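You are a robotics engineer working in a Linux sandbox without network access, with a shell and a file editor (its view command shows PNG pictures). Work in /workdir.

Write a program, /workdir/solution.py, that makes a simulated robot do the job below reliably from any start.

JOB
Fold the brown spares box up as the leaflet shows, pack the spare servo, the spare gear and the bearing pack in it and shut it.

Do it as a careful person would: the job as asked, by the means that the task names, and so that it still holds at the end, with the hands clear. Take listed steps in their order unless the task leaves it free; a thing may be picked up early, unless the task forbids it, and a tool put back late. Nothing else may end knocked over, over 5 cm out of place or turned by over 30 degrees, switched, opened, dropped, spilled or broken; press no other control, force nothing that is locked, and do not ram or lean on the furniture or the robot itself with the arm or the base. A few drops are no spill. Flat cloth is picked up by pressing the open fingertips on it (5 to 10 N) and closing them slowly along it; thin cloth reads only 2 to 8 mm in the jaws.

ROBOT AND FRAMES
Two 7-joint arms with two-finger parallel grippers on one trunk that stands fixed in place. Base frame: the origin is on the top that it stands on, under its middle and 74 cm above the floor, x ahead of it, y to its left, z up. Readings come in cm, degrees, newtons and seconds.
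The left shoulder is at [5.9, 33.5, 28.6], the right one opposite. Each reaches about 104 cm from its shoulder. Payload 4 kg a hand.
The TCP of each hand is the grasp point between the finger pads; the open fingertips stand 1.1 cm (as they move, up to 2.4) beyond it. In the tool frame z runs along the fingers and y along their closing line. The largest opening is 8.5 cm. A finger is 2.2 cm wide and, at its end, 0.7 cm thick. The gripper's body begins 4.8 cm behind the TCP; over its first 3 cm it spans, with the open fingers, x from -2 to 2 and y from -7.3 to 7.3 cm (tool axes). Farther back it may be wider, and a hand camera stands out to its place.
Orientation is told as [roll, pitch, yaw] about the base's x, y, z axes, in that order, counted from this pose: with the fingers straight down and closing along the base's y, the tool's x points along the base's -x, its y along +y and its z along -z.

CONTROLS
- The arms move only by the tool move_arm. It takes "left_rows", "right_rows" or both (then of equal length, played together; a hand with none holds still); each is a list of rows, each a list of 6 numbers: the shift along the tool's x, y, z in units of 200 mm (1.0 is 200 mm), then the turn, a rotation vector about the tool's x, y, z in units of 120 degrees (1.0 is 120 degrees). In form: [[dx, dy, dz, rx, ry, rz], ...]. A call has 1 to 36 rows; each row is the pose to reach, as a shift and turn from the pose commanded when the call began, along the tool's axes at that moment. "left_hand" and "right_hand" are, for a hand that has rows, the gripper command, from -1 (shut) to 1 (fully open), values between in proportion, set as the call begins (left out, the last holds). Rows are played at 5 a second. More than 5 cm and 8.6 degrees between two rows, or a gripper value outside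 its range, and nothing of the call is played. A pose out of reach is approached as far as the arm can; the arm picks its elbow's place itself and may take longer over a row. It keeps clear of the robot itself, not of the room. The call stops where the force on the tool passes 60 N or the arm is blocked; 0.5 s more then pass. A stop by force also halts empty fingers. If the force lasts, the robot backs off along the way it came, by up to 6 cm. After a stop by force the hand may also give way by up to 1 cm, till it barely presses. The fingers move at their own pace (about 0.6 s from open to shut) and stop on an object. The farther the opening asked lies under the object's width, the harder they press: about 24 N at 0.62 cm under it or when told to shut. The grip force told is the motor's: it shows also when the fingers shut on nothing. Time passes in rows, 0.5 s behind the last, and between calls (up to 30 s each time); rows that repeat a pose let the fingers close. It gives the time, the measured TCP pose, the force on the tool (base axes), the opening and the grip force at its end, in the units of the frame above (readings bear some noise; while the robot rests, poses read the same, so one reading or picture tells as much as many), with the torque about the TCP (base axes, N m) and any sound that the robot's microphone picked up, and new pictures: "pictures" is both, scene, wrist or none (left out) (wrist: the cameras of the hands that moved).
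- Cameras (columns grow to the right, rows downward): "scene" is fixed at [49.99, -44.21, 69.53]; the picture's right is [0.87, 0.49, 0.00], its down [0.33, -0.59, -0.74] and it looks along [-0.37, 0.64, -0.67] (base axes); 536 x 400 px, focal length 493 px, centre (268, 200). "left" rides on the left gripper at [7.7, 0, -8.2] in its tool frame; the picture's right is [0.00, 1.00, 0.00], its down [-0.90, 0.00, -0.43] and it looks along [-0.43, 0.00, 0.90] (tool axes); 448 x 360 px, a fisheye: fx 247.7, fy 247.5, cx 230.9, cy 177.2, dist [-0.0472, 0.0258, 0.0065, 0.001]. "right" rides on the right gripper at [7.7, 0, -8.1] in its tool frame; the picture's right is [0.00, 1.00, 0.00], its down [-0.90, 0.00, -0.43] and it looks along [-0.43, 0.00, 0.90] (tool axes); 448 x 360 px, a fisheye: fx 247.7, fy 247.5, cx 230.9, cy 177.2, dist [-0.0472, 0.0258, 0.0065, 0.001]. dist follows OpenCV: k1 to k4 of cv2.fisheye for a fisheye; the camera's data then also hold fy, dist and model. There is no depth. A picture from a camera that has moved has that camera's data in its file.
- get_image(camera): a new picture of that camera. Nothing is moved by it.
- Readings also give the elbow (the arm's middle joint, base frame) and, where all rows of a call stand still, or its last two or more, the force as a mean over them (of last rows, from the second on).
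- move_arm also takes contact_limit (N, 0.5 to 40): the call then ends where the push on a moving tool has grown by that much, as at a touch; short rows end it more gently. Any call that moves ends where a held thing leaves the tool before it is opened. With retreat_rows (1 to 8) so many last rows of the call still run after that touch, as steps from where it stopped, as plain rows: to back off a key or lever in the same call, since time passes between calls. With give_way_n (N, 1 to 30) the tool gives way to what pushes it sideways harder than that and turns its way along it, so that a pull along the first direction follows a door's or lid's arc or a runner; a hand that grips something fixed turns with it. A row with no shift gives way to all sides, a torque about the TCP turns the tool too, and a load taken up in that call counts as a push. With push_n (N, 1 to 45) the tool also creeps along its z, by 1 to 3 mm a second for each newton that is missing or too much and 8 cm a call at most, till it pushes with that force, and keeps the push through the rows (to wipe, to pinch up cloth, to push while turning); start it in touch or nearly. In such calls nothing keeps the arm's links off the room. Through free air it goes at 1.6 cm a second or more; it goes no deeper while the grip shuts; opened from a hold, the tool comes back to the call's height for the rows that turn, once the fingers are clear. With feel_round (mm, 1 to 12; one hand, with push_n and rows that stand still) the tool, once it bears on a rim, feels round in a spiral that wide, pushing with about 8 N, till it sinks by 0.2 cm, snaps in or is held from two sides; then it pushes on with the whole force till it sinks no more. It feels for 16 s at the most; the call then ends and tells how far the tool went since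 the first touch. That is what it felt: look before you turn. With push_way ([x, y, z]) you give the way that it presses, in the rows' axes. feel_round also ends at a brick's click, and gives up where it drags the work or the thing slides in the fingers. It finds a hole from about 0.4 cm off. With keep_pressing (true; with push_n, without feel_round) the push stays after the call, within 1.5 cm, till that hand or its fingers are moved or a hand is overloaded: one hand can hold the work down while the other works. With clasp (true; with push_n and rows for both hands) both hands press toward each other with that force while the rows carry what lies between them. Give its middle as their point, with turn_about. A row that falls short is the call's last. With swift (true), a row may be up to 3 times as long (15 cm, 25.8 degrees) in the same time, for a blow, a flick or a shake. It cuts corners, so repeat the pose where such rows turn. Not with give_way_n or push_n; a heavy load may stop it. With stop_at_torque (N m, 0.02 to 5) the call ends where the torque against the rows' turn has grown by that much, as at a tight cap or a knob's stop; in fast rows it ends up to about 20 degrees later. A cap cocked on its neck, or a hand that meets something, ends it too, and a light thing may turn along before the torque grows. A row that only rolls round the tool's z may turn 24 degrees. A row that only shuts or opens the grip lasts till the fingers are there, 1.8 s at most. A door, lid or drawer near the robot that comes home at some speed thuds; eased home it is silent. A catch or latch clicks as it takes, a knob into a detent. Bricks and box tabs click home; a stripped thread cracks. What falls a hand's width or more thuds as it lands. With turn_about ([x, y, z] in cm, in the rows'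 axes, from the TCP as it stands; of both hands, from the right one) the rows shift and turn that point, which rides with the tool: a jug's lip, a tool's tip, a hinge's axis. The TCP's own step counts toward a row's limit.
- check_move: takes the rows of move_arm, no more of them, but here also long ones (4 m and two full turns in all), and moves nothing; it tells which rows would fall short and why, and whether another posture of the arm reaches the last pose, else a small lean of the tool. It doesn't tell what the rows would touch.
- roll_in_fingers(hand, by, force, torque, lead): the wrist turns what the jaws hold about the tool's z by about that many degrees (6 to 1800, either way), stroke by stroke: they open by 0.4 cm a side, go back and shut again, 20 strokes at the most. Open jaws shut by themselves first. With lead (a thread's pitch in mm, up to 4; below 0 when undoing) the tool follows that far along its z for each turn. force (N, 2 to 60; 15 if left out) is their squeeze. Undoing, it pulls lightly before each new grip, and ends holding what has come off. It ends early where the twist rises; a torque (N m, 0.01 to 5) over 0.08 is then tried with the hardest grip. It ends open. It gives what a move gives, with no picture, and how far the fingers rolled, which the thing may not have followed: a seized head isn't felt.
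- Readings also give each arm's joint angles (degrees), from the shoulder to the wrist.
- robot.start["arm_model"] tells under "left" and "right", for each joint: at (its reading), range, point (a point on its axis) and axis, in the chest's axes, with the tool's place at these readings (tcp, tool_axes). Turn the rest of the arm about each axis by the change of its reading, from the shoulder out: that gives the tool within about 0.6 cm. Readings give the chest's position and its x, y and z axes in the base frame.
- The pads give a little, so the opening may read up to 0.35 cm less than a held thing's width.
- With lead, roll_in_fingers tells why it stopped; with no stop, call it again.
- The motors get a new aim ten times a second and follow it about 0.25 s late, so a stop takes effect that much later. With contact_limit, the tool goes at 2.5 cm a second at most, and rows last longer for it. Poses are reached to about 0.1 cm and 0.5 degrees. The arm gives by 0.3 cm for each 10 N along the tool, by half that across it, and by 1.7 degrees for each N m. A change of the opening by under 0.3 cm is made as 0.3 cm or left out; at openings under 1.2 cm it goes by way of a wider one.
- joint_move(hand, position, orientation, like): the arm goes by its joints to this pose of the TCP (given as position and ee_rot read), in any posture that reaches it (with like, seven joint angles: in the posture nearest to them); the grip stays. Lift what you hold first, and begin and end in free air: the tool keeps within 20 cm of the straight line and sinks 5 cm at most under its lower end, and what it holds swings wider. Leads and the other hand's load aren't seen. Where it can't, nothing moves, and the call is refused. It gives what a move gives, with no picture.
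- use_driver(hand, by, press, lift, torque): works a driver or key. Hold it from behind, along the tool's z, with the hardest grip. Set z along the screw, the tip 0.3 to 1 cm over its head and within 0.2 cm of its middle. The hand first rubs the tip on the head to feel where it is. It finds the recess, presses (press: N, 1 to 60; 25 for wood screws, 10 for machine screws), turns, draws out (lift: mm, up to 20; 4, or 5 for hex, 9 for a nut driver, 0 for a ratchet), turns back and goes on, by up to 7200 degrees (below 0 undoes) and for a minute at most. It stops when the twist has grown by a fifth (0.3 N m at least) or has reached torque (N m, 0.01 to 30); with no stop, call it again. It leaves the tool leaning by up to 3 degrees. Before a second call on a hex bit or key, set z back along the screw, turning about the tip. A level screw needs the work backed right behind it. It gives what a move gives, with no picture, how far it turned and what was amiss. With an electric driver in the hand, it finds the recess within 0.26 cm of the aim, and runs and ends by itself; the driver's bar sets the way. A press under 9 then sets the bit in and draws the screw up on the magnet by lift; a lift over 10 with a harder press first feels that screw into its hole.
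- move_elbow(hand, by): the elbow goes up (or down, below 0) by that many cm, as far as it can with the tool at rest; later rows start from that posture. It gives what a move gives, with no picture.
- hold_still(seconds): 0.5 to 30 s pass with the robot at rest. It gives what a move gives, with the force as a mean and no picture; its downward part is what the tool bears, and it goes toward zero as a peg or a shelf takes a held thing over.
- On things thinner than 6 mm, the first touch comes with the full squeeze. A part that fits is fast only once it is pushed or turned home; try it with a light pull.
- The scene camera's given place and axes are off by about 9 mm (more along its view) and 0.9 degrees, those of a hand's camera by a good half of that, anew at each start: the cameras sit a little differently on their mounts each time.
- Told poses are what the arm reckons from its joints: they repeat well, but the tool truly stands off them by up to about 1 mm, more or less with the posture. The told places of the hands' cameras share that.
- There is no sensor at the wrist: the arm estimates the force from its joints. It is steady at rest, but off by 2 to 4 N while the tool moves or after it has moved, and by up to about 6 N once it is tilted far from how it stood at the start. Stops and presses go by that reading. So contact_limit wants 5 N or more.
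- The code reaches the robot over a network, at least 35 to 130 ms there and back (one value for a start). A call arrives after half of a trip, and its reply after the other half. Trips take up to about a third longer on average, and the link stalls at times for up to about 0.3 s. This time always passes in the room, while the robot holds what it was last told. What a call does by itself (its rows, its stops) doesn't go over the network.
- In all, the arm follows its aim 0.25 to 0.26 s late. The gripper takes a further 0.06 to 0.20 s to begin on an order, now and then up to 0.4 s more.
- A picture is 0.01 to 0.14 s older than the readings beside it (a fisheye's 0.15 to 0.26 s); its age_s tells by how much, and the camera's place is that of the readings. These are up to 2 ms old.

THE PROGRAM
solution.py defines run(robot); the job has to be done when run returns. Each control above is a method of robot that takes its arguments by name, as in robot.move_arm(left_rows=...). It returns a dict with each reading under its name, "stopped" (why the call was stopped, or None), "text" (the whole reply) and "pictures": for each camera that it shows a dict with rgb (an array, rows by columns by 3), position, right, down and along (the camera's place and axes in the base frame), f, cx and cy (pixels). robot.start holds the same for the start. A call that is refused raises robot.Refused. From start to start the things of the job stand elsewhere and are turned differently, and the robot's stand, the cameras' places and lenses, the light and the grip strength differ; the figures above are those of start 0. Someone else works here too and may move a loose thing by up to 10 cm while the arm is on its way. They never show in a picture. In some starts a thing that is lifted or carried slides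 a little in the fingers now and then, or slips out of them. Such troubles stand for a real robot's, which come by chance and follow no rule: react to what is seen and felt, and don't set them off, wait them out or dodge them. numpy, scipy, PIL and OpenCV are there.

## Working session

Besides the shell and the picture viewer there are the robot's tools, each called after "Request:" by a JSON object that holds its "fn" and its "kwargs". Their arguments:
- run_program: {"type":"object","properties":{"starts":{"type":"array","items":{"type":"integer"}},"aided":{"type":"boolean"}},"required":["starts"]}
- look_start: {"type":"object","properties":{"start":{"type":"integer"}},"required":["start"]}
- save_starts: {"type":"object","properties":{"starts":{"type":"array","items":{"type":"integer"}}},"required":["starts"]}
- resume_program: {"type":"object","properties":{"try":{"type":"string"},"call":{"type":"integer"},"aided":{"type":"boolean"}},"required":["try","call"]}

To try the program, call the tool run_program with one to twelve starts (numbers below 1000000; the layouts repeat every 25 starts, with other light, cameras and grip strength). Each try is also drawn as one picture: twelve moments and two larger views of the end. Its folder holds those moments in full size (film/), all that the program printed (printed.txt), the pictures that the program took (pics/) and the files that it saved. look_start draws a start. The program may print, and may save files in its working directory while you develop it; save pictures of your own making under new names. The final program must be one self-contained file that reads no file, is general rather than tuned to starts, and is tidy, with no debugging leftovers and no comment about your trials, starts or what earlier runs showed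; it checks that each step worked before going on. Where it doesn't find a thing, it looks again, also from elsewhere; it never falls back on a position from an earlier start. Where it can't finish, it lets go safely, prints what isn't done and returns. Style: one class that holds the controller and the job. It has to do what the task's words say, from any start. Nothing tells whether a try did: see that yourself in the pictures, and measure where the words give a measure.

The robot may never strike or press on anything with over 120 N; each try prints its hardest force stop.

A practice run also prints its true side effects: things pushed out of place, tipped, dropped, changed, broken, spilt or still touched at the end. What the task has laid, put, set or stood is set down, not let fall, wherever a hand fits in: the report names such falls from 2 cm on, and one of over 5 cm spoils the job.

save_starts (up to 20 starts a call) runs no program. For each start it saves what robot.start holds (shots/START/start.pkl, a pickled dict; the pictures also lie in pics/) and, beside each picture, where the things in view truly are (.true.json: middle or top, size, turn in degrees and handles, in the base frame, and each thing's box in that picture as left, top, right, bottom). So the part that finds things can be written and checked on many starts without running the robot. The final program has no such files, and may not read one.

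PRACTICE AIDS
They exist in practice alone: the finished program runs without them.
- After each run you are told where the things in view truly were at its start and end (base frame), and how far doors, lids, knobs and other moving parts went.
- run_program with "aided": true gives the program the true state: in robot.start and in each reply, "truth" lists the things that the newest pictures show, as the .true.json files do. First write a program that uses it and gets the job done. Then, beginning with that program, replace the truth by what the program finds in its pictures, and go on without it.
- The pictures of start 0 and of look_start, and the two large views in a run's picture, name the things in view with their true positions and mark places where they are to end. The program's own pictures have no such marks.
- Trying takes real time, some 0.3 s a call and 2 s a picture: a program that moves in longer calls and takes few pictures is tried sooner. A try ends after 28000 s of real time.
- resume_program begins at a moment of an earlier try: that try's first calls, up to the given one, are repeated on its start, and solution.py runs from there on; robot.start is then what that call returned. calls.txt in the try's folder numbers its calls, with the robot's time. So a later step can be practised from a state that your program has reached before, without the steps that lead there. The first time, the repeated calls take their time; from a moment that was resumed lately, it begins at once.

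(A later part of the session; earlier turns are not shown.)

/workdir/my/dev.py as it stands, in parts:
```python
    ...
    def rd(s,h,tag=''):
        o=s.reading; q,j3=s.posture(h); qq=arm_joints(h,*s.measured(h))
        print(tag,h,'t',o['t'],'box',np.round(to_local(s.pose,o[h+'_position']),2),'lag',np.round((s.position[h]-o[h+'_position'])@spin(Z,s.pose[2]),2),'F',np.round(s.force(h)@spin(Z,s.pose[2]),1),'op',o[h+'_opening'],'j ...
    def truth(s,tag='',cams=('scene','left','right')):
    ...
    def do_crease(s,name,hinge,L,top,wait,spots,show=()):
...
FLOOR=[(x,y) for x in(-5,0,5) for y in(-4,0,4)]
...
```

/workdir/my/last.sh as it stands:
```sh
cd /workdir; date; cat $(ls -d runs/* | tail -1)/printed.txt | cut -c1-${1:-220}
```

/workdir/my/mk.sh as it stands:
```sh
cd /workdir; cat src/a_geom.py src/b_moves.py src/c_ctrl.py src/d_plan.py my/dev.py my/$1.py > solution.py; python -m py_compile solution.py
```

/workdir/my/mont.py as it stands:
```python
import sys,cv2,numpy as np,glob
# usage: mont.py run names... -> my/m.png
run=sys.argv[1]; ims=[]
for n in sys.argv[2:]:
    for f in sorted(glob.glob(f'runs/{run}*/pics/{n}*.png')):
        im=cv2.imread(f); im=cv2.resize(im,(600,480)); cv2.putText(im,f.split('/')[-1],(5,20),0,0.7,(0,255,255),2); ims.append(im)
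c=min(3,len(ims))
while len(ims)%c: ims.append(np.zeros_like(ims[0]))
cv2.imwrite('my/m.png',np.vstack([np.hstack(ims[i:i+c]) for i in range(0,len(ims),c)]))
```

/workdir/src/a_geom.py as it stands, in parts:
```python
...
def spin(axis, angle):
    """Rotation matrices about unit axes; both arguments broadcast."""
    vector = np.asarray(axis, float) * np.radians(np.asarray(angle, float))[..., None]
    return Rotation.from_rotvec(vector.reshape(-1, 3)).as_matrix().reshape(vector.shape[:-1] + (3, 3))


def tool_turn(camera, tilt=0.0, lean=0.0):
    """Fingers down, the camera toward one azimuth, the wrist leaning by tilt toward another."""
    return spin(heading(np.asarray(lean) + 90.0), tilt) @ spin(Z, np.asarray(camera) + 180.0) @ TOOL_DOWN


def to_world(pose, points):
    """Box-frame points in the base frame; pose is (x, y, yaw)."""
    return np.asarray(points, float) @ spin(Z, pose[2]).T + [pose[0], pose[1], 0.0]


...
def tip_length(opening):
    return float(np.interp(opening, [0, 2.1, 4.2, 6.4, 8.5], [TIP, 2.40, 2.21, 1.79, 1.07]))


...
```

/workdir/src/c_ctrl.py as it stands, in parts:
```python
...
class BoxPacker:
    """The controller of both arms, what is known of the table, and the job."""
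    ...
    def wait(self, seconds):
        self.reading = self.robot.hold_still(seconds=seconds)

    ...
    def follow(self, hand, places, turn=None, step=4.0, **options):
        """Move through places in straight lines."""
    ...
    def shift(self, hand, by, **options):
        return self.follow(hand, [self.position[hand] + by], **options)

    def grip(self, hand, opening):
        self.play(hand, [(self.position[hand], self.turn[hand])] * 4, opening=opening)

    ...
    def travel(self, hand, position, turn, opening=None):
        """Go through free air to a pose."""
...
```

Request:
{"fn": "resume_program", "kwargs": {"try": "runs/020_start22", "call": 136, "aided": true}}

```text
start 22: the program ran to its end; ended at 347 s after 48 calls; force stops 0; side effects: spares box is still touched; picture: runs/021_start22/film.png
truly, at the start (base frame, cm): brown spares box middle [25.5, -21.3, 0.2], turned 12.0 degrees; spare servo middle [25.2, -60.3, 1.0], turned 97.0 degrees; brown spares box inside top [25.4, -21.1, 0.3], turned 12.0 degrees; spare gear middle [26.5, -52.2, 1.0], turned 30.0 degrees; bearing pack middle [26.1, 18.0, 1.1], turned -119.0 degrees; brown spares box inner wall middle [28.7, -36.5, 0.2], turned to 0.0 degrees (shut 90.0, open 0.0); brown spares box right front ear middle [39.4, -28.8, 0.2], turned to -0.0 degrees (shut 90.0, open 0.0); brown spares box wall top middle [28.1, -33.8, 0.2], turned to -0.0 degrees (shut 90.0, open 0.0); brown spares box front wall middle [27.5, -31.1, 0.2], turned to -0.0 degrees (shut 90.0, open 0.0); brown spares box right back ear middle [35.2, -9.0, 0.2], turned to 0.0 degrees (shut 90.0, open 0.0); brown spares box right lid wing middle [32.1, 0.5, 0.2], turned to 0.0 degrees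 (shut 90.0, open 0.0); brown spares box right side middle [37.3, -18.8, 0.2], turned to 0.0 degrees (shut 90.0, open 0.0); brown spares box left front ear middle [15.8, -33.8, 0.2], turned to -0.0 degrees (shut 90.0, open 0.0); brown spares box back wall middle [23.4, -11.4, 0.2], turned to -0.0 degrees (shut 90.0, open 0.0); brown spares box lid middle [21.4, -2.1, 0.2], turned to 0.0 degrees (shut 90.0, open 0.0)
truly, at the end (base frame, cm): brown spares box middle [25.7, -6.0, 0.1], turned 7.0 degrees; spare servo middle [25.2, -60.3, 1.0], turned 97.0 degrees; brown spares box inside top [25.7, -5.8, 0.3], turned 7.0 degrees; spare gear middle [26.5, -52.2, 1.0], turned 30.0 degrees; bearing pack middle [25.2, 27.9, 1.1], turned -83.0 degrees; brown spares box back wall middle [24.5, 4.0, 0.1], turned to 0.2 degrees (shut 90.0, open 0.0); brown spares box right back ear middle [32.3, 2.6, 3.1], turned to 81.7 degrees (shut 90.0, open 0.0); brown spares box left back ear middle [17.2, 0.8, 3.1], turned to 80.6 degrees (shut 90.0, open 0.0); brown spares box right side middle [35.8, -4.8, 2.5], turned to 77.6 degrees (shut 90.0, open 0.0); brown spares box inner wall middle [27.6, -21.4, 0.3], turned to -1.5 degrees (shut 90.0, open 0.0); brown spares box wall top middle [27.3, -18.7, 0.2], turned to 3.2 degrees (shut 90.0, open 0.0); brown spares box left side middle [15.6, -7.3, 2.5], turned to 76.5 degrees (shut 90.0, open 0.0); brown spares box front wall middle [27.0, -16.0, 0.2], turned to -0.0 degrees (shut 90.0, open 0.0); brown spares box right front ear middle [34.0, -12.8, 3.1], turned to 81.2 degrees (shut 90.0, open 0.0); brown spares box left front ear middle [19.3, -14.6, 3.2], turned to 81.5 degrees (shut 90.0, open 0.0); brown spares box lid middle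 [23.3, 13.5, 0.2], turned to -0.2 degrees (shut 90.0, open 0.0)
truly, parts that move: brown spares box inner wall turns from 90 (shut) to 0 (open) degrees: 0 at the start, -1.6 to 14.2 on the way, -1.5 at the end; brown spares box right front ear turns from 90 (shut) to 0 (open) degrees: -0 at the start, -1.3 to 137.9 on the way, 81.2 at the end; brown spares box wall top turns from 90 (shut) to 0 (open) degrees: -0 at the start, -0.3 to 15.4 on the way, 3.2 at the end; brown spares box front wall turns from 90 (shut) to 0 (open) degrees: -0 at the start, -0.2 to 9.9 on the way, -0 at the end; brown spares box right back ear turns from 90 (shut) to 0 (open) degrees: 0 at the start, -1.3 to 138.5 on the way, 81.7 at the end; brown spares box right lid wing turns from 90 (shut) to 0 (open) degrees: 0 at the start, 0 to 0.5 on the way, 0.5 at the end; brown spares box right side turns from 90 (shut) to 0 (open) degrees: 0 at the start, 0 to 80.5 on the way, 77.6 at the end; brown spares box left front ear turns from 90 (shut) to 0 (open) degrees: -0 at the start, -0 to 138.1 on the way, 81.5 at the end
 TRUE [25.7 -5.9  7. ] 0 {'left back ear': 80.6, 'left front ear': 81.6, 'left side': 76.6, 'right back ear': 81.8, 'right side': 77.6}
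plan 5.8 right [ 0.  1. -0.] [-0.21  0.   -0.98] hold [0.6 4.6 2.9] [ 0.97 -0.03 -0.24] [-0.24 -0.24 -0.94]
hold left t 304.6 box [0.59 4.61 2.72] lag [0. 0. 0.] F [-3.6  4.7 33.3] op 0.0 j3 -25.1 dq 40
edge right t 314.0 box [  0.4  -18.92   2.42] lag [0. 0. 0.] F [ 1.3 -1.9 -0.5] op 0.0 j3 -15.2 dq 21
corr [ 0.01 -0.12 -0.05]
10 right t 315.2 box [  0.38 -18.7    4.09] lag [ 0.11  0.49 -0.04] F [  1.2 -12.4  -1. ] op 0.0 j3 -16.5 dq 19
 TRUE [25.7 -6.   7. ] 0 {'front wall': 3.9, 'inner wall': 5.5, 'wall top': 6.0}
25 right t 316.4 box [  0.38 -17.67   6.39] lag [ 0.13  0.39 -0.02] F [  2.3 -10.8   0.8] op 0.0 j3 -19.2 dq 17
 TRUE [25.7 -6.   7. ] 0 {'front wall': 9.9, 'inner wall': 14.2, 'wall top': 15.4}
45 right t 317.9 box [  0.48 -15.29   8.93] lag [ 0.03 -0.02  0.01] F [ 1.  -1.7 -0.7] op 0.0 j3 -22.2 dq 17
 TRUE [25.7 -6.   7. ] 0 {'front wall': -0.0, 'inner wall': -1.6, 'wall top': 3.2}
65 right t 319.4 box [  0.49 -12.73  10.66] lag [0.02 0.05 0.04] F [ 0.1 -2.1 -0.7] op 0.0 j3 -23.8 dq 19
 TRUE [25.7 -6.   7. ] 0 {}
80 right t 320.6 box [  0.41 -10.45  11.45] lag [ 0.1  -0.01 -0.04] F [-0.5 -1.7 -1.1] op 0.0 j3 -24.7 dq 19
 TRUE [25.7 -6.   7. ] 0 {}
90 right t 321.7 box [ 0.52 -8.92 11.58] lag [-0.01 -0.    0.02] F [ 0.2 -1.8 -0.7] op 0.0 j3 -25.0 dq 19
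 TRUE [25.7 -6.   7. ] 0 {}
(2.0, 8.45) right t 323.2 box [ 0.53 -6.94 10.86] lag [-0.02  0.02 -0.03] F [ 0.2 -1.9 -2.2] op 0.0 j3 -24.8 dq 19
 TRUE [25.7 -6.   7. ] 0 {}
(3.6, 7.1) right t 324.4 box [ 0.45 -5.33  9.46] lag [0.05 0.   0.02] F [ 0.4 -2.7 -0.2] op 0.0 j3 -24.2 dq 18
 TRUE [25.7 -6.   7. ] 0 {}
(4.7, 6.0) right t 325.7 box [ 0.52 -4.23  8.4 ] lag [-0.01  0.01 -0.02] F [ 0.2 -3.4  1.4] op 0.0 j3 -24.0 dq 18
 TRUE [25.7 -6.   7. ] 0 {}
(5.7, 5.1) right t 326.9 box [ 0.7  -3.36  7.88] lag [-0.19  0.14 -0.4 ] F [ 0.6 -8.6  9. ] op 0.0 j3 -24.7 dq 20
 TRUE [25.7 -6.   7. ] 0 {}
 TRUE [25.7 -6.   7. ] 0 {}
released TRUE [25.7 -6.   7. ] 0 {}
```

```bash
cd /workdir; cat > my/e13.py <<'E'
def run(robot):
    b=BoxPacker(robot); b.angles={'right front ear':81}; b.truth()
    h,P,u=b.do_crease('wall top',(0,-12.46),5.24,85,0,FLOOR,show=(60,))
    o=P[1]-u*(17.7+0.8)
    def go(pts):
        b.follow(h,[o-u*y+Z*z for y,z in pts],step=0.7); b.rd(h,np.round(pts[-1],1)); b.truth(cams=('scene',h))
    go([(-12.7,2.7)])
    arc=lambda t:(-7.45-4.8*np.cos(np.radians(t)),2.7+4.8*np.sin(np.radians(t)))
    for t in (20,40,65,90): go([arc(t-10),arc(t)])
    for p in ((-6.9,8.3),(-5.8,8.3),(-4.2,7.1),(-3.1,6.0),(-2.1,5.1)): go([p])
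    b.wait(15); b.truth(cams=('scene',h))
    go([(-4.2,7.5),(-7.8,8.5),(-13,8.5)])
E
sh my/mk.sh e13
```

```text
(no output)
```

Request:
{"fn": "resume_program", "kwargs": {"try": "runs/020_start22", "call": 136, "aided": true}}

```text
start 22: the program ran to its end; ended at 352 s after 54 calls; force stops 0; side effects: spares box is still touched; picture: runs/022_start22/film.png
truly, at the start (base frame, cm): brown spares box middle [25.5, -21.3, 0.2], turned 12.0 degrees; spare servo middle [25.2, -60.3, 1.0], turned 97.0 degrees; brown spares box inside top [25.4, -21.1, 0.3], turned 12.0 degrees; spare gear middle [26.5, -52.2, 1.0], turned 30.0 degrees; bearing pack middle [26.1, 18.0, 1.1], turned -119.0 degrees; brown spares box inner wall middle [28.7, -36.5, 0.2], turned to 0.0 degrees (shut 90.0, open 0.0); brown spares box right front ear middle [39.4, -28.8, 0.2], turned to -0.0 degrees (shut 90.0, open 0.0); brown spares box wall top middle [28.1, -33.8, 0.2], turned to -0.0 degrees (shut 90.0, open 0.0); brown spares box front wall middle [27.5, -31.1, 0.2], turned to -0.0 degrees (shut 90.0, open 0.0); brown spares box right back ear middle [35.2, -9.0, 0.2], turned to 0.0 degrees (shut 90.0, open 0.0); brown spares box right lid wing middle [32.1, 0.5, 0.2], turned to 0.0 degrees (shut 90.0, open 0.0); brown spares box right side middle [37.3, -18.8, 0.2], turned to 0.0 degrees (shut 90.0, open 0.0); brown spares box left front ear middle [15.8, -33.8, 0.2], turned to -0.0 degrees (shut 90.0, open 0.0); brown spares box back wall middle [23.4, -11.4, 0.2], turned to -0.0 degrees (shut 90.0, open 0.0); brown spares box lid middle [21.4, -2.1, 0.2], turned to 0.0 degrees (shut 90.0, open 0.0)
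truly, at the end (base frame, cm): brown spares box middle [25.7, -6.0, 0.1], turned 7.0 degrees; spare servo middle [25.2, -60.3, 1.0], turned 97.0 degrees; brown spares box inside top [25.7, -5.8, 0.3], turned 7.0 degrees; spare gear middle [26.5, -52.2, 1.0], turned 30.0 degrees; bearing pack middle [25.2, 27.9, 1.1], turned -83.0 degrees; brown spares box back wall middle [24.5, 4.0, 0.1], turned to 0.2 degrees (shut 90.0, open 0.0); brown spares box right back ear middle [32.3, 2.6, 3.1], turned to 81.7 degrees (shut 90.0, open 0.0); brown spares box left back ear middle [17.2, 0.8, 3.1], turned to 80.6 degrees (shut 90.0, open 0.0); brown spares box inner wall middle [27.5, -20.6, 1.9], turned to 46.7 degrees (shut 90.0, open 0.0); brown spares box right side middle [35.8, -4.7, 2.5], turned to 77.6 degrees (shut 90.0, open 0.0); brown spares box wall top middle [27.3, -18.7, 0.2], turned to 1.3 degrees (shut 90.0, open 0.0); brown spares box front wall middle [27.0, -16.0, 0.2], turned to -0.0 degrees (shut 90.0, open 0.0); brown spares box left side middle [15.6, -7.2, 2.5], turned to 76.5 degrees (shut 90.0, open 0.0); brown spares box right front ear middle [34.0, -12.8, 3.1], turned to 81.2 degrees (shut 90.0, open 0.0); brown spares box left front ear middle [19.3, -14.6, 3.2], turned to 81.5 degrees (shut 90.0, open 0.0); brown spares box lid middle [23.3, 13.5, 0.2], turned to -0.2 degrees (shut 90.0, open 0.0)
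truly, parts that move: brown spares box inner wall turns from 90 (shut) to 0 (open) degrees: 0 at the start, 0 to 89.1 on the way, 46.7 at the end; brown spares box right front ear turns from 90 (shut) to 0 (open) degrees: -0 at the start, -0 to 81.2 on the way, 81.2 at the end; brown spares box wall top turns from 90 (shut) to 0 (open) degrees: -0 at the start, -0.3 to 10.9 on the way, 1.3 at the end; brown spares box front wall turns from 90 (shut) to 0 (open) degrees: -0 at the start, -0.2 to 13.2 on the way, -0 at the end; brown spares box right back ear turns from 90 (shut) to 0 (open) degrees: 0 at the start, 0 to 81.8 on the way, 81.7 at the end; brown spares box right lid wing turns from 90 (shut) to 0 (open) degrees: 0 at the start, 0 to 0.5 on the way, 0.5 at the end; brown spares box right side turns from 90 (shut) to 0 (open) degrees: 0 at the start, 0 to 77.6 on the way, 77.6 at the end; brown spares box left front ear turns from 90 (shut) to 0 (open) degrees: -0 at the start, -0 to 81.6 on the way, 81.5 at the end
, 'right back ear': 81.8, 'right side': 77.6}
plan 4.7 right [ 0.  1. -0.] [-0.21  0.   -0.98] hold [0.6 4.6 2.9] [ 0.97 -0.03 -0.24] [-0.24 -0.24 -0.94]
hold left t 304.5 box [0.61 4.58 2.74] lag [0. 0. 0.] F [-4.2  5.4 34.2] op 0.0 j3 -25.1 dq 40
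edge right t 314.3 box [  0.31 -18.93   2.43] lag [0. 0. 0.] F [ 0.8 -2.9 -1.8] op 0.0 j3 -15.3 dq 21
corr [ 0.02 -0.13 -0.05]
60 right t 317.4 box [  0.32 -16.35   6.63] lag [ 0.18  0.45 -0.45] F [ -1.1 -12.7  11.6] op 0.0 j3 -19.8 dq 17
 TRUE [25.7 -5.9  7. ] 0 {'inner wall': 52.9, 'wall top': 10.5}
85 right t 319.1 box [  0.33 -14.27   7.09] lag [ 0.16  0.08 -0.34] F [-2.2 -4.7 10.9] op 0.0 j3 -21.0 dq 17
 TRUE [25.7 -5.9  7. ] 0 {'inner wall': 84.7, 'wall top': 7.1}
[-12.7   2.7] right t 320.4 box [  0.44 -14.05   5.18] lag [ 0.05  0.12 -0.08] F [-0.  -4.9  3.7] op 0.0 j3 -19.4 dq 19
 TRUE [25.7 -5.9  7. ] 0 {'inner wall': 88.9, 'wall top': 9.1}
[-12.    4.3] right t 321.8 box [  0.36 -13.33   6.68] lag [0.14 0.14 0.06] F [ 0.6 -4.  -2.4] op 0.0 j3 -20.7 dq 18
 TRUE [25.7 -5.9  7. ] 0 {'front wall': 12.5, 'inner wall': 86.0}
[-11.1   5.8] right t 323.3 box [  0.41 -12.41   8.14] lag [0.08 0.06 0.05] F [-0.5 -4.7 -3. ] op 0.0 j3 -22.0 dq 17
 TRUE [25.7 -5.9  7. ] 0 {'inner wall': 89.1, 'wall top': 10.9}
[-9.5  7.1] right t 324.7 box [  0.49 -10.74   9.48] lag [ 0.    0.03 -0.03] F [ 0.2 -1.8 -3. ] op 0.0 j3 -23.2 dq 18
 TRUE [25.7 -5.9  7. ] 0 {'front wall': -0.0, 'inner wall': 46.7, 'wall top': 1.3}
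[-7.4  7.5] right t 326.2 box [ 0.41 -8.69  9.88] lag [0.08 0.01 0.02] F [-0.2 -1.7 -1.1] op 0.0 j3 -23.8 dq 18
 TRUE [25.7 -5.9  7. ] 0 {}
[-6.9  8.3] right t 327.3 box [ 0.45 -8.12 10.69] lag [ 0.04 -0.01  0.01] F [ 0.3 -1.7 -1.4] op 0.0 j3 -24.3 dq 19
 TRUE [25.7 -5.9  7. ] 0 {}
[-5.8  8.3] right t 328.3 box [ 0.42 -7.02 10.67] lag [ 0.08 -0.01  0.03] F [ 1.6 -1.3 -3. ] op 0.0 j3 -24.4 dq 19
 TRUE [25.7 -5.9  7. ] 0 {}
[-4.2  7.1] right t 329.6 box [ 0.44 -5.41  9.51] lag [ 0.05 -0.01 -0.01] F [ 1.  -1.  -1.5] op 0.0 j3 -23.9 dq 18
 TRUE [25.7 -5.9  7. ] 0 {}
[-3.1  6. ] right t 330.9 box [ 0.48 -4.38  8.39] lag [0.02 0.05 0.01] F [ 0.8 -3.9  2.5] op 0.0 j3 -23.6 dq 18
 TRUE [25.7 -5.9  7. ] 0 {}
[-2.1  5.1] right t 331.9 box [ 0.58 -3.43  7.85] lag [-0.08  0.1  -0.35] F [ 1.1 -9.9  8.3] op 0.0 j3 -24.4 dq 20
 TRUE [25.7 -5.9  7. ] 0 {}
 TRUE [25.7 -6.   7. ] 0 {}
[-13.    8.5] right t 352.2 box [  0.48 -14.09  10.88] lag [ 0.03 -0.04  0.02] F [ 0.3  0.7 -2.1] op 0.0 j3 -23.9 dq 19
 TRUE [25.7 -6.   7. ] 0 {}
```

```bash
sh /workdir/my/last.sh | head -20
```

```text
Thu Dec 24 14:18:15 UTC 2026
 TRUE [25.7 -5.9  7. ] 0 {'left back ear': 80.6, 'left front ear': 81.6, 'left side': 76.6, 'right back ear': 81.8, 'right side': 77.6}
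plan 4.7 right [ 0.  1. -0.] [-0.21  0.   -0.98] hold [0.6 4.6 2.9] [ 0.97 -0.03 -0.24] [-0.24 -0.24 -0.94]
hold left t 304.5 box [0.61 4.58 2.74] lag [0. 0. 0.] F [-4.2  5.4 34.2] op 0.0 j3 -25.1 dq 40
edge right t 314.3 box [  0.31 -18.93   2.43] lag [0. 0. 0.] F [ 0.8 -2.9 -1.8] op 0.0 j3 -15.3 dq 21
corr [ 0.02 -0.13 -0.05]
60 right t 317.4 box [  0.32 -16.35   6.63] lag [ 0.18  0.45 -0.45] F [ -1.1 -12.7  11.6] op 0.0 j3 -19.8 dq 17
 TRUE [25.7 -5.9  7. ] 0 {'inner wall': 52.9, 'wall top': 10.5}
85 right t 319.1 box [  0.33 -14.27   7.09] lag [ 0.16  0.08 -0.34] F [-2.2 -4.7 10.9] op 0.0 j3 -21.0 dq 17
 TRUE [25.7 -5.9  7. ] 0 {'inner wall': 84.7, 'wall top': 7.1}
[-12.7   2.7] right t 320.4 box [  0.44 -14.05   5.18] lag [ 0.05  0.12 -0.08] F [-0.  -4.9  3.7] op 0.0 j3 -19.4 dq 19
 TRUE [25.7 -5.9  7. ] 0 {'inner wall': 88.9, 'wall top': 9.1}
[-12.    4.3] right t 321.8 box [  0.36 -13.33   6.68] lag [0.14 0.14 0.06] F [ 0.6 -4.  -2.4] op 0.0 j3 -20.7 dq 18
 TRUE [25.7 -5.9  7. ] 0 {'front wall': 12.5, 'inner wall': 86.0}
[-11.1   5.8] right t 323.3 box [  0.41 -12.41   8.14] lag [0.08 0.06 0.05] F [-0.5 -4.7 -3. ] op 0.0 j3 -22.0 dq 17
 TRUE [25.7 -5.9  7. ] 0 {'inner wall': 89.1, 'wall top': 10.9}
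[-9.5  7.1] right t 324.7 box [  0.49 -10.74   9.48] lag [ 0.    0.03 -0.03] F [ 0.2 -1.8 -3. ] op 0.0 j3 -23.2 dq 18
 TRUE [25.7 -5.9  7. ] 0 {'front wall': -0.0, 'inner wall': 46.7, 'wall top': 1.3}
[-7.4  7.5] right t 326.2 box [ 0.41 -8.69  9.88] lag [0.08 0.01 0.02] F [-0.2 -1.7 -1.1] op 0.0 j3 -23.8 dq 18
 TRUE [25.7 -5.9  7. ] 0 {}
```

```bash
cd /workdir; cat > my/e13.py <<'E'
def run(robot):
    b=BoxPacker(robot); b.angles={'right front ear':81}; b.truth()
    h,P,u=b.do_crease('inner wall',(0,-13.09),4.61,130,0,FLOOR,show=())
    b.wait(3); b.follow(h,P[:11:-1]); b.shift(h,1.5*u); b.shift(h,5*Z); b.truth('released',cams=('scene',h))
    R=spin(Z,b.pose[2])@tool_turn(0,12,0)
    W=lambda y,z:to_world(b.pose,[0,y,z])-R[:,2]*2.38
    b.travel(h,W(-13.09,7),R,opening=7); b.follow(h,[W(-13.09,1.8)]); b.grip(h,0); b.rd(h,'grip'); b.truth(cams=('scene',h))
    arc=lambda t:W(-7.65-5.44*np.cos(np.radians(t)),1.8+5.44*np.sin(np.radians(t)))
    for t in (30,60,90):
        b.follow(h,[arc(a) for a in range(t-24,t+1,6)]); b.rd(h,t); b.truth(cams=('scene',h))
    b.wait(5)
    b.follow(h,[arc(a) for a in range(84,53,-6)]); b.grip(h,4); b.shift(h,5*Z); b.truth('released',cams=('scene',h))
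E
sh my/mk.sh e13
```

```text
(no output)
```

Request:
{"fn": "resume_program", "kwargs": {"try": "runs/020_start22", "call": 136, "aided": true}}

```text
start 22: the program ran to its end; ended at 351 s after 41 calls; force stops 0; side effects: spares box is still touched; picture: runs/023_start22/film.png
truly, at the start (base frame, cm): brown spares box middle [25.5, -21.3, 0.2], turned 12.0 degrees; spare servo middle [25.2, -60.3, 1.0], turned 97.0 degrees; brown spares box inside top [25.4, -21.1, 0.3], turned 12.0 degrees; spare gear middle [26.5, -52.2, 1.0], turned 30.0 degrees; bearing pack middle [26.1, 18.0, 1.1], turned -119.0 degrees; brown spares box inner wall middle [28.7, -36.5, 0.2], turned to 0.0 degrees (shut 90.0, open 0.0); brown spares box right front ear middle [39.4, -28.8, 0.2], turned to -0.0 degrees (shut 90.0, open 0.0); brown spares box wall top middle [28.1, -33.8, 0.2], turned to -0.0 degrees (shut 90.0, open 0.0); brown spares box front wall middle [27.5, -31.1, 0.2], turned to -0.0 degrees (shut 90.0, open 0.0); brown spares box right back ear middle [35.2, -9.0, 0.2], turned to 0.0 degrees (shut 90.0, open 0.0); brown spares box right lid wing middle [32.1, 0.5, 0.2], turned to 0.0 degrees (shut 90.0, open 0.0); brown spares box right side middle [37.3, -18.8, 0.2], turned to 0.0 degrees (shut 90.0, open 0.0); brown spares box left front ear middle [15.8, -33.8, 0.2], turned to -0.0 degrees (shut 90.0, open 0.0); brown spares box back wall middle [23.4, -11.4, 0.2], turned to -0.0 degrees (shut 90.0, open 0.0); brown spares box lid middle [21.4, -2.1, 0.2], turned to 0.0 degrees (shut 90.0, open 0.0)
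truly, at the end (base frame, cm): brown spares box middle [25.8, -5.9, 0.1], turned 7.0 degrees; spare servo middle [25.2, -60.3, 1.0], turned 97.0 degrees; brown spares box inside top [25.8, -5.8, 0.3], turned 7.0 degrees; spare gear middle [26.5, -52.2, 1.0], turned 30.0 degrees; bearing pack middle [25.2, 27.9, 1.1], turned -83.0 degrees; brown spares box back wall middle [24.5, 4.1, 0.1], turned to 0.2 degrees (shut 90.0, open 0.0); brown spares box inner wall middle [27.2, -17.2, 6.7], turned to 34.5 degrees (shut 90.0, open 0.0); brown spares box right back ear middle [32.4, 2.7, 3.1], turned to 81.7 degrees (shut 90.0, open 0.0); brown spares box left back ear middle [17.2, 0.8, 3.1], turned to 80.6 degrees (shut 90.0, open 0.0); brown spares box wall top middle [27.2, -16.8, 4.1], turned to 0.4 degrees (shut 90.0, open 0.0); brown spares box right side middle [35.9, -4.6, 2.5], turned to 76.7 degrees (shut 90.0, open 0.0); brown spares box front wall middle [27.0, -15.1, 2.0], turned to 50.0 degrees (shut 90.0, open 0.0); brown spares box left side middle [15.6, -7.2, 2.5], turned to 75.7 degrees (shut 90.0, open 0.0); brown spares box right front ear middle [34.1, -12.7, 3.2], turned to 81.3 degrees (shut 90.0, open 0.0); brown spares box left front ear middle [19.4, -14.6, 3.2], turned to 81.7 degrees (shut 90.0, open 0.0); brown spares box lid middle [23.3, 13.5, 0.2], turned to -0.2 degrees (shut 90.0, open 0.0)
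truly, parts that move: brown spares box inner wall turns from 90 (shut) to 0 (open) degrees: 0 at the start, 0 to 119.9 on the way, 34.5 at the end; brown spares box right front ear turns from 90 (shut) to 0 (open) degrees: -0 at the start, -0 to 89.7 on the way, 81.3 at the end; brown spares box wall top turns from 90 (shut) to 0 (open) degrees: -0 at the start, -2 to 8.4 on the way, 0.4 at the end; brown spares box front wall turns from 90 (shut) to 0 (open) degrees: -0 at the start, -0.1 to 90.2 on the way, 50 at the end; brown spares box right back ear turns from 90 (shut) to 0 (open) degrees: 0 at the start, 0 to 81.8 on the way, 81.7 at the end; brown spares box right lid wing turns from 90 (shut) to 0 (open) degrees: 0 at the start, 0 to 0.5 on the way, 0.4 at the end; brown spares box right side turns from 90 (shut) to 0 (open) degrees: 0 at the start, 0 to 77.6 on the way, 76.7 at the end; brown spares box left front ear turns from 90 (shut) to 0 (open) degrees: -0 at the start, -0 to 89.7 on the way, 81.7 at the end
 TRUE [25.7 -5.9  7. ] 0 {'left back ear': 80.6, 'left front ear': 81.6, 'left side': 76.6, 'right back ear': 81.8, 'right side': 77.6}
plan 5.6 right [-0. -1.  0.] [-0.21  0.   -0.98] hold [0.6 4.6 2.9] [ 0.97 -0.03 -0.24] [-0.24 -0.24 -0.94]
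hold left t 304.4 box [0.56 4.62 2.73] lag [0. 0. 0.] F [-4.   5.3 34.5] op 0.0 j3 -25.1 dq 40
edge right t 312.7 box [  0.35 -18.92   2.44] lag [0. 0. 0.] F [ 0.1 -1.8 -1.4] op 0.0 j3 9.3 dq 13
corr [ 0.02 -0.12 -0.02]
130 right t 318.7 box [  0.53 -12.15   5.51] lag [-0.04  0.04 -0.07] F [-0.8 -3.3  2.2] op 0.0 j3 10.9 dq 10
 TRUE [25.7 -5.9  7. ] 0 {'inner wall': 119.4, 'wall top': 8.4}
released TRUE [25.7 -5.9  7. ] 0 {'front wall': 0.9, 'inner wall': 67.6, 'wall top': 1.4}
grip right t 335.1 box [  0.48 -13.16   4.11] lag [0.01 0.07 0.02] F [-0.3 -4.5 -1.1] op 0.29 j3 -8.9 dq 10
 TRUE [25.7 -5.9  7. ] 0 {'inner wall': 86.2, 'wall top': 3.8}
30 right t 336.8 box [  0.47 -12.44   6.77] lag [0.03 0.08 0.08] F [-1.  -4.9 -4.1] op 0.29 j3 -9.6 dq 8
 TRUE [25.7 -5.9  7. ] 0 {'front wall': 29.5, 'inner wall': 58.5, 'wall top': 2.4}
60 right t 338.5 box [  0.48 -10.49   8.74] lag [0.02 0.12 0.1 ] F [ 1.3 -5.4  0.4] op 0.29 j3 -10.4 dq 8
 TRUE [25.8 -5.9  7. ] 0 {'front wall': 59.1, 'inner wall': 32.5, 'wall top': -1.1}
90 right t 340.1 box [ 0.4  -7.76  9.53] lag [0.1  0.11 0.04] F [-0.6 -5.4  2.9] op 0.29 j3 -11.0 dq 9
 TRUE [25.8 -5.9  7. ] 0 {'front wall': 89.2, 'inner wall': 3.3, 'left front ear': 89.4, 'left side': 75.7, 'right front ear': 89.4, 'right side': 76.7}
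released TRUE [25.8 -5.9  7. ] 0 {'front wall': 50.0, 'inner wall': 34.5, 'left front ear': 81.7, 'right front ear': 81.3, 'wall top': 0.4}
```

```bash
cd /workdir; cat > my/e14.py <<'E'
def run(robot):
    b=BoxPacker(robot); b.truth(); h='right'
    R=spin(Z,b.pose[2])@tool_turn(0,12,0)
    W=lambda y,z,o:to_world(b.pose,[0,y-o/2,z])-R[:,2]*tip_length(o)
    b.shift(h,3*Z); b.grip(h,5.2)
    b.follow(h,[W(-15,11,5.2),W(-15,6.5,5.2),W(-10,7.6,5.2)],step=1)
    for y,z,o in((-6.4,8,5.2),(-4.8,6.7,5.2),(-3.9,5.3,5.2),(-3.9,4.6,5.2),(-3.9,3.8,4.2),(-4.8,2.7,3.2),(-5.8,2.0,2.2),(-6.8,1.8,1.0)):
        b.follow(h,[W(y,z,o)],step=0.4,opening=o); b.rd(h,(y,z,o)); b.truth(cams=('scene',h))
    b.grip(h,0); b.rd(h,'pinch'); b.truth(cams=('scene',h))
    b.wait(3); b.grip(h,3); b.shift(h,7*Z); b.truth('released')
E
sh my/mk.sh e14; tail -1 runs/023_start22/calls.txt
```

```text
177 351.3 s get_image
```

Request:
{"fn": "resume_program", "kwargs": {"try": "runs/023_start22", "call": 177, "aided": true}}

```text
start 22: the program ran to its end; ended at 383 s after 39 calls; force stops 0; side effects: spares box is still touched; spares box inner is still touched; picture: runs/024_start22/film.png
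truly, at the start (base frame, cm): brown spares box middle [25.5, -21.3, 0.2], turned 12.0 degrees; spare servo middle [25.2, -60.3, 1.0], turned 97.0 degrees; brown spares box inside top [25.4, -21.1, 0.3], turned 12.0 degrees; spare gear middle [26.5, -52.2, 1.0], turned 30.0 degrees; bearing pack middle [26.1, 18.0, 1.1], turned -119.0 degrees; brown spares box inner wall middle [28.7, -36.5, 0.2], turned to 0.0 degrees (shut 90.0, open 0.0); brown spares box right front ear middle [39.4, -28.8, 0.2], turned to -0.0 degrees (shut 90.0, open 0.0); brown spares box wall top middle [28.1, -33.8, 0.2], turned to -0.0 degrees (shut 90.0, open 0.0); brown spares box front wall middle [27.5, -31.1, 0.2], turned to -0.0 degrees (shut 90.0, open 0.0); brown spares box right back ear middle [35.2, -9.0, 0.2], turned to 0.0 degrees (shut 90.0, open 0.0); brown spares box right lid wing middle [32.1, 0.5, 0.2], turned to 0.0 degrees (shut 90.0, open 0.0); brown spares box right side middle [37.3, -18.8, 0.2], turned to 0.0 degrees (shut 90.0, open 0.0); brown spares box left front ear middle [15.8, -33.8, 0.2], turned to -0.0 degrees (shut 90.0, open 0.0); brown spares box back wall middle [23.4, -11.4, 0.2], turned to -0.0 degrees (shut 90.0, open 0.0); brown spares box lid middle [21.4, -2.1, 0.2], turned to 0.0 degrees (shut 90.0, open 0.0)
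truly, at the end (base frame, cm): brown spares box middle [25.9, -6.0, 0.1], turned 7.0 degrees; spare servo middle [25.2, -60.3, 1.0], turned 97.0 degrees; brown spares box inside top [25.9, -5.8, 0.3], turned 7.0 degrees; spare gear middle [26.5, -52.2, 1.0], turned 30.0 degrees; bearing pack middle [25.2, 27.9, 1.1], turned -83.0 degrees; brown spares box inner wall middle [27.0, -15.1, 7.1], turned to 53.5 degrees (shut 90.0, open 0.0); brown spares box back wall middle [24.6, 4.0, 0.2], turned to 0.4 degrees (shut 90.0, open 0.0); brown spares box wall top middle [27.2, -16.0, 4.7], turned to 1.7 degrees (shut 90.0, open 0.0); brown spares box right back ear middle [32.2, 2.6, 2.9], turned to 81.6 degrees (shut 90.0, open 0.0); brown spares box left back ear middle [17.5, 0.8, 3.0], turned to 80.5 degrees (shut 90.0, open 0.0); brown spares box front wall middle [27.0, -14.7, 2.3], turned to 61.5 degrees (shut 90.0, open 0.0); brown spares box right side middle [35.8, -4.7, 2.5], turned to 80.7 degrees (shut 90.0, open 0.0); brown spares box right front ear middle [34.0, -12.7, 3.0], turned to 83.0 degrees (shut 90.0, open 0.0); brown spares box left front ear middle [19.7, -14.5, 3.1], turned to 82.2 degrees (shut 90.0, open 0.0); brown spares box left side middle [15.9, -7.3, 2.5], turned to 79.2 degrees (shut 90.0, open 0.0); brown spares box lid middle [23.4, 13.5, 0.2], turned to -0.5 degrees (shut 90.0, open 0.0)
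truly, parts that move: brown spares box inner wall turns from 90 (shut) to 0 (open) degrees: 0 at the start, 0 to 119.9 on the way, 53.5 at the end; brown spares box right front ear turns from 90 (shut) to 0 (open) degrees: -0 at the start, -0 to 104.5 on the way, 83 at the end; brown spares box wall top turns from 90 (shut) to 0 (open) degrees: -0 at the start, -2 to 8.4 on the way, 1.7 at the end; brown spares box front wall turns from 90 (shut) to 0 (open) degrees: -0 at the start, -0.1 to 93 on the way, 61.5 at the end; brown spares box right back ear turns from 90 (shut) to 0 (open) degrees: 0 at the start, 0 to 81.8 on the way, 81.6 at the end; brown spares box right lid wing turns from 90 (shut) to 0 (open) degrees: 0 at the start, 0 to 0.5 on the way, 0.5 at the end; brown spares box right side turns from 90 (shut) to 0 (open) degrees: 0 at the start, 0 to 81.1 on the way, 80.7 at the end; brown spares box left front ear turns from 90 (shut) to 0 (open) degrees: -0 at the start, -0 to 104.7 on the way, 82.2 at the end
eft front ear': 81.7, 'left side': 75.7, 'right back ear': 81.7, 'right front ear': 81.3, 'right side': 76.7}
(-6.4, 8, 5.2) right t 360.7 box [ 0.44 -9.   10.01] lag [-0.02  0.   -0.04] F [ 0.8 -2.6 -1.9] op 5.16 j3 -9.9 dq 8
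 TRUE [25.8 -5.9  7. ] 0 {'front wall': 87.6, 'inner wall': 46.5, 'left front ear': 88.9, 'right front ear': 88.9, 'wall top': 2.8}
(-4.8, 6.7, 5.2) right t 362.6 box [ 0.39 -7.37  8.75] lag [ 0.03 -0.03 -0.08] F [-0.3 -2.5  3.2] op 5.28 j3 -10.1 dq 8
 TRUE [25.8 -6.   7. ] 0 {'front wall': 90.1, 'inner wall': 65.3, 'left front ear': 92.3, 'right front ear': 90.2, 'wall top': 4.5}
(-3.9, 5.3, 5.2) right t 364.3 box [ 0.39 -6.32  7.48] lag [ 0.03 -0.18 -0.21] F [-2.3  1.3  4.4] op 5.45 j3 -10.2 dq 8
 TRUE [25.8 -6.   7. ] 0 {'inner wall': 77.0, 'left side': 77.0, 'wall top': 5.5}
(-3.9, 4.6, 5.2) right t 365.5 box [ 0.46 -6.24  6.81] lag [-0.04 -0.26 -0.24] F [-2.   2.1  6. ] op 5.48 j3 -9.9 dq 8
 TRUE [25.8 -6.   7. ] 0 {'inner wall': 83.9, 'left side': 77.9, 'wall top': 6.5}
(-3.9, 3.8, 4.2) right t 366.6 box [ 0.5  -6.02  6.31] lag [-0.04  0.02 -0.35] F [-1.1 -4.6  7.5] op 4.44 j3 -9.3 dq 8
 TRUE [25.8 -6.   7. ] 0 {'front wall': 90.8, 'inner wall': 85.9, 'left side': 78.8, 'right front ear': 92.0}
(-4.8, 2.7, 3.2) right t 368.0 box [ 0.48 -6.65  5.38] lag [-0.01  0.25 -0.43] F [ 0.6 -8.5 14.3] op 3.48 j3 -8.9 dq 8
 TRUE [25.8 -6.   7. ] 0 {'front wall': 93.0, 'inner wall': 80.8, 'left front ear': 104.7, 'right front ear': 104.5}
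(-5.8, 2.0, 2.2) right t 369.6 box [ 0.5  -6.79  5.12] lag [ 0.   -0.11 -0.78] F [-3.2 -2.5 21.4] op 3.48 j3 -9.1 dq 9
 TRUE [25.8 -6.   7. ] 0 {'front wall': 90.8, 'inner wall': 87.1, 'left front ear': 97.4, 'right front ear': 99.5}
(-6.8, 1.8, 1.0) right t 370.6 box [ 0.48 -7.    5.02] lag [ 0.02 -0.3  -0.88] F [-5.4  1.2 23.5] op 3.51 j3 -9.6 dq 9
 TRUE [25.8 -6.   7. ] 0 {'front wall': 88.4, 'inner wall': 90.0, 'left front ear': 94.1, 'right front ear': 96.3}
pinch right t 376.9 box [ 0.51 -7.22  4.71] lag [-0.02 -0.08 -0.57] F [-3.3 -3.1 17.9] op 3.51 j3 -9.1 dq 9
 TRUE [25.8 -6.   7. ] 0 {'front wall': 85.8, 'inner wall': 98.2, 'left front ear': 89.8, 'left side': 80.5, 'right front ear': 92.1, 'right side': 80.9, 'wall top': 4.5}
STOP right stopped in row 2 (right hand): the held thing left the tool; the commanded pose is now the measured one
released TRUE [25.9 -6.   7. ] 0 {'front wall': 61.6, 'inner wall': 53.5, 'left front ear': 82.2, 'left side': 79.2, 'right front ear': 83.0, 'wall top': 1.7}
```

```bash
cd /workdir; ls runs/024_start22/pics | grep right.png; python my/mont.py 024 '*right' >/dev/null; python - <<'E'
import cv2,glob,numpy as np
fs=sorted(glob.glob('/workdir/runs/024_start22/pics/*right.png'))[2:11]
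ims=[cv2.resize(cv2.imread(f),(600,480)) for f in fs]
cv2.imwrite('/workdir/my/m.png',np.vstack([np.hstack(ims[i:i+3]) for i in (0,3,6)]))
E
```

```text
213_right.png
216_right.png
222_right.png
225_right.png
228_right.png
231_right.png
234_right.png
237_right.png
240_right.png
243_right.png
246_right.png
252_right.png
```

View /workdir/my/m.png

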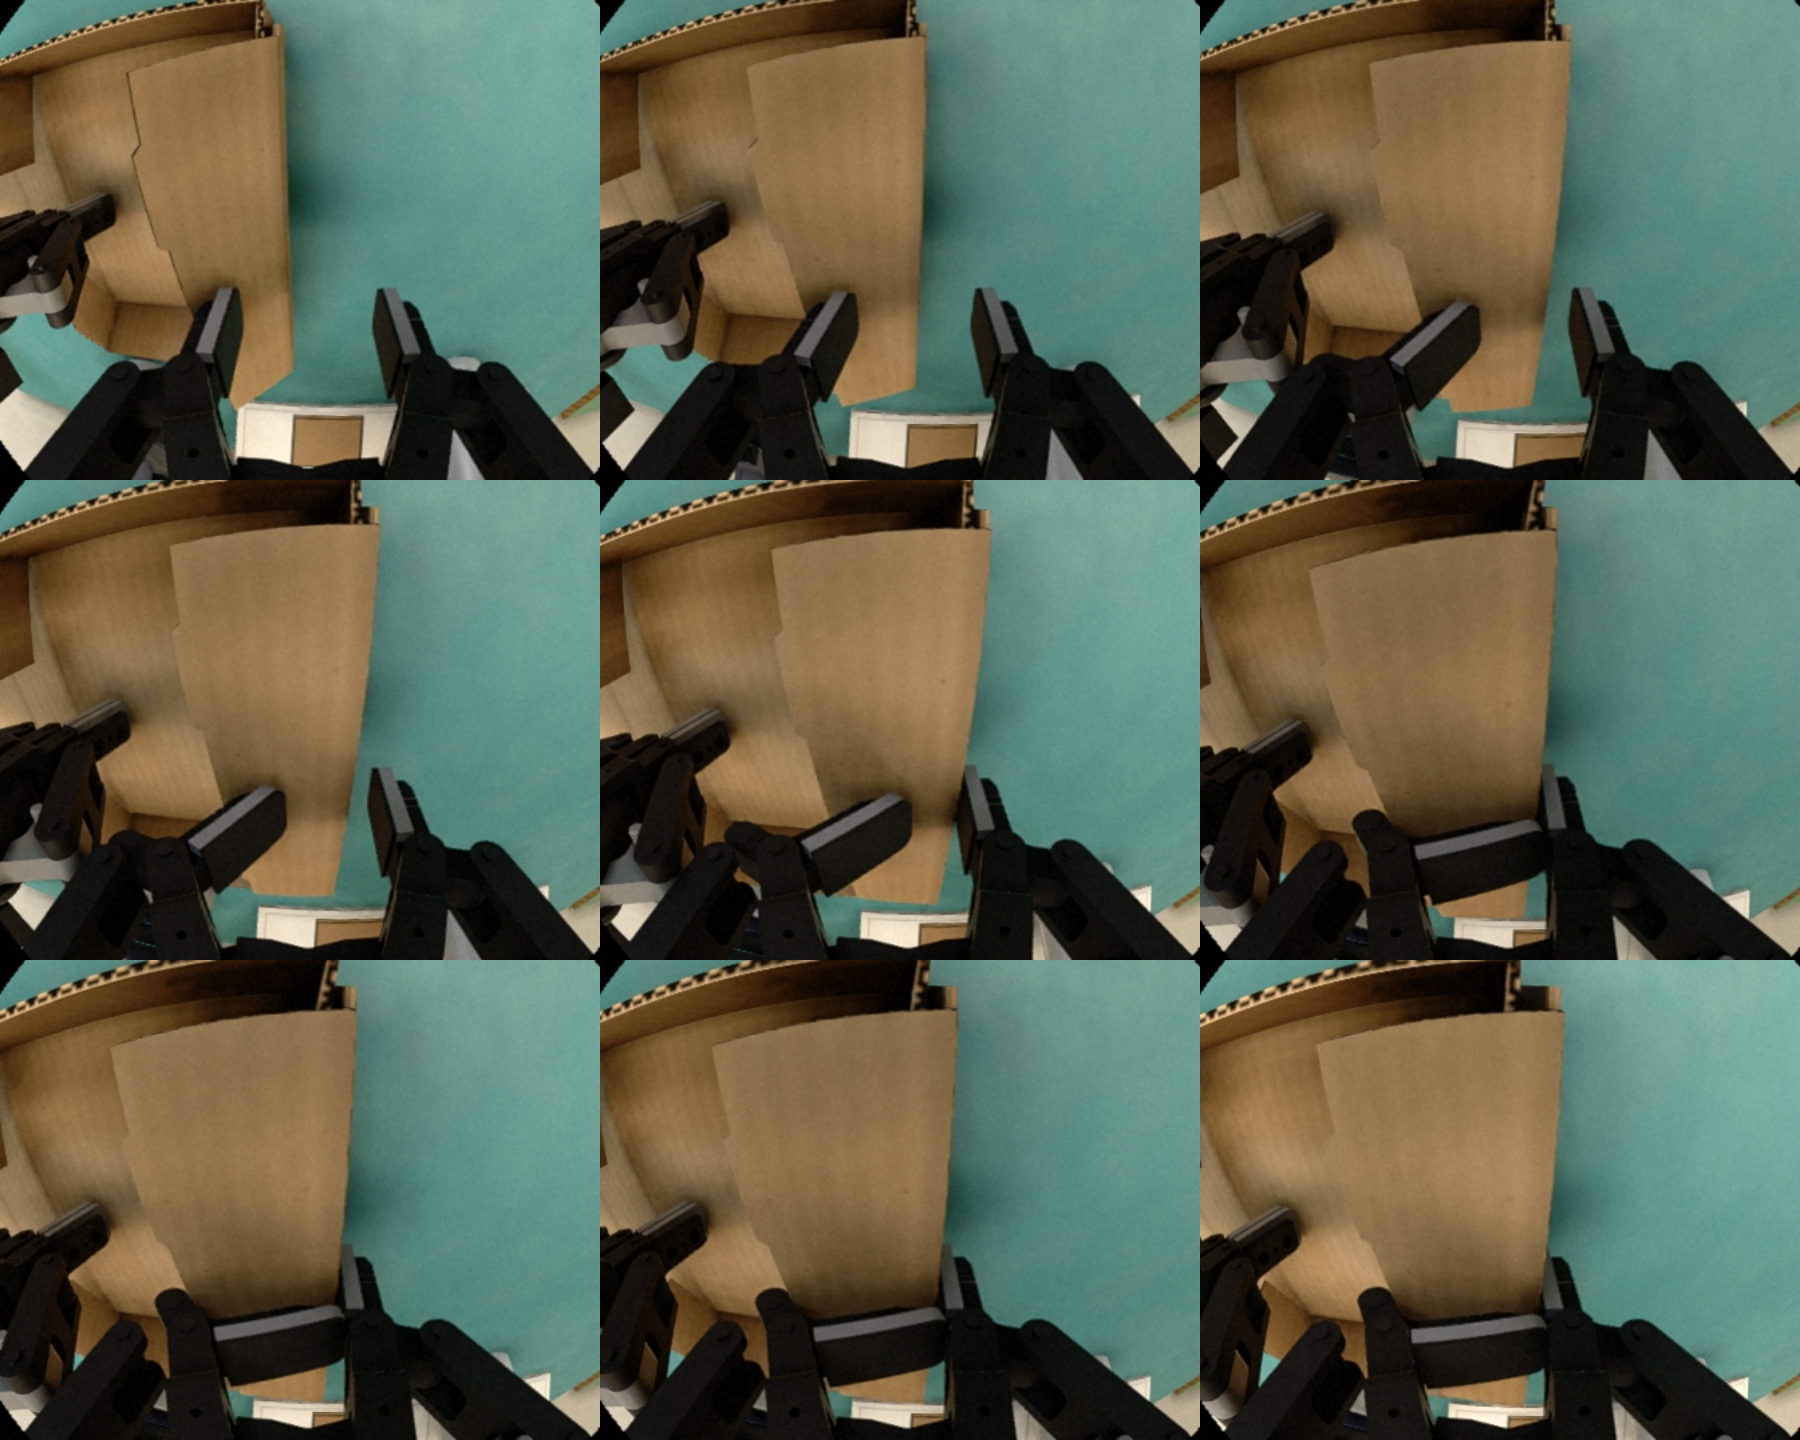

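```bash
cd /workdir; cat > my/e14.py <<'E'
def run(robot):
    b=BoxPacker(robot); b.truth(); h='right'
    R=spin(Z,b.pose[2])@tool_turn(-90,12,0)
    W=lambda y,z:to_world(b.pose,[0,y,z])-R[:,2]*2.38
    b.shift(h,3*Z); b.travel(h,W(-15,11),R,opening=0)
    b.follow(h,[W(-14.5,6.5),W(-10.5,7.6),W(-6.7,8.1),W(-5.0,6.9)],step=1)
    for y,z in((-3.0,5.5),(-2.8,4.4),(-3.1,3.3),(-3.7,2.4),(-4.5,1.8),(-5.2,1.5),(-5.8,1.4),(-6.3,1.4),(-6.8,1.4)):
        b.follow(h,[W(y,z)],step=0.4); b.rd(h,(y,z)); b.truth(cams=('scene',h))
    b.wait(3); b.follow(h,[W(-4,1.5),W(-2.5,4),W(-2.5,10)],step=1); b.truth('released')
E
sh my/mk.sh e14
```

```text
(no output)
```

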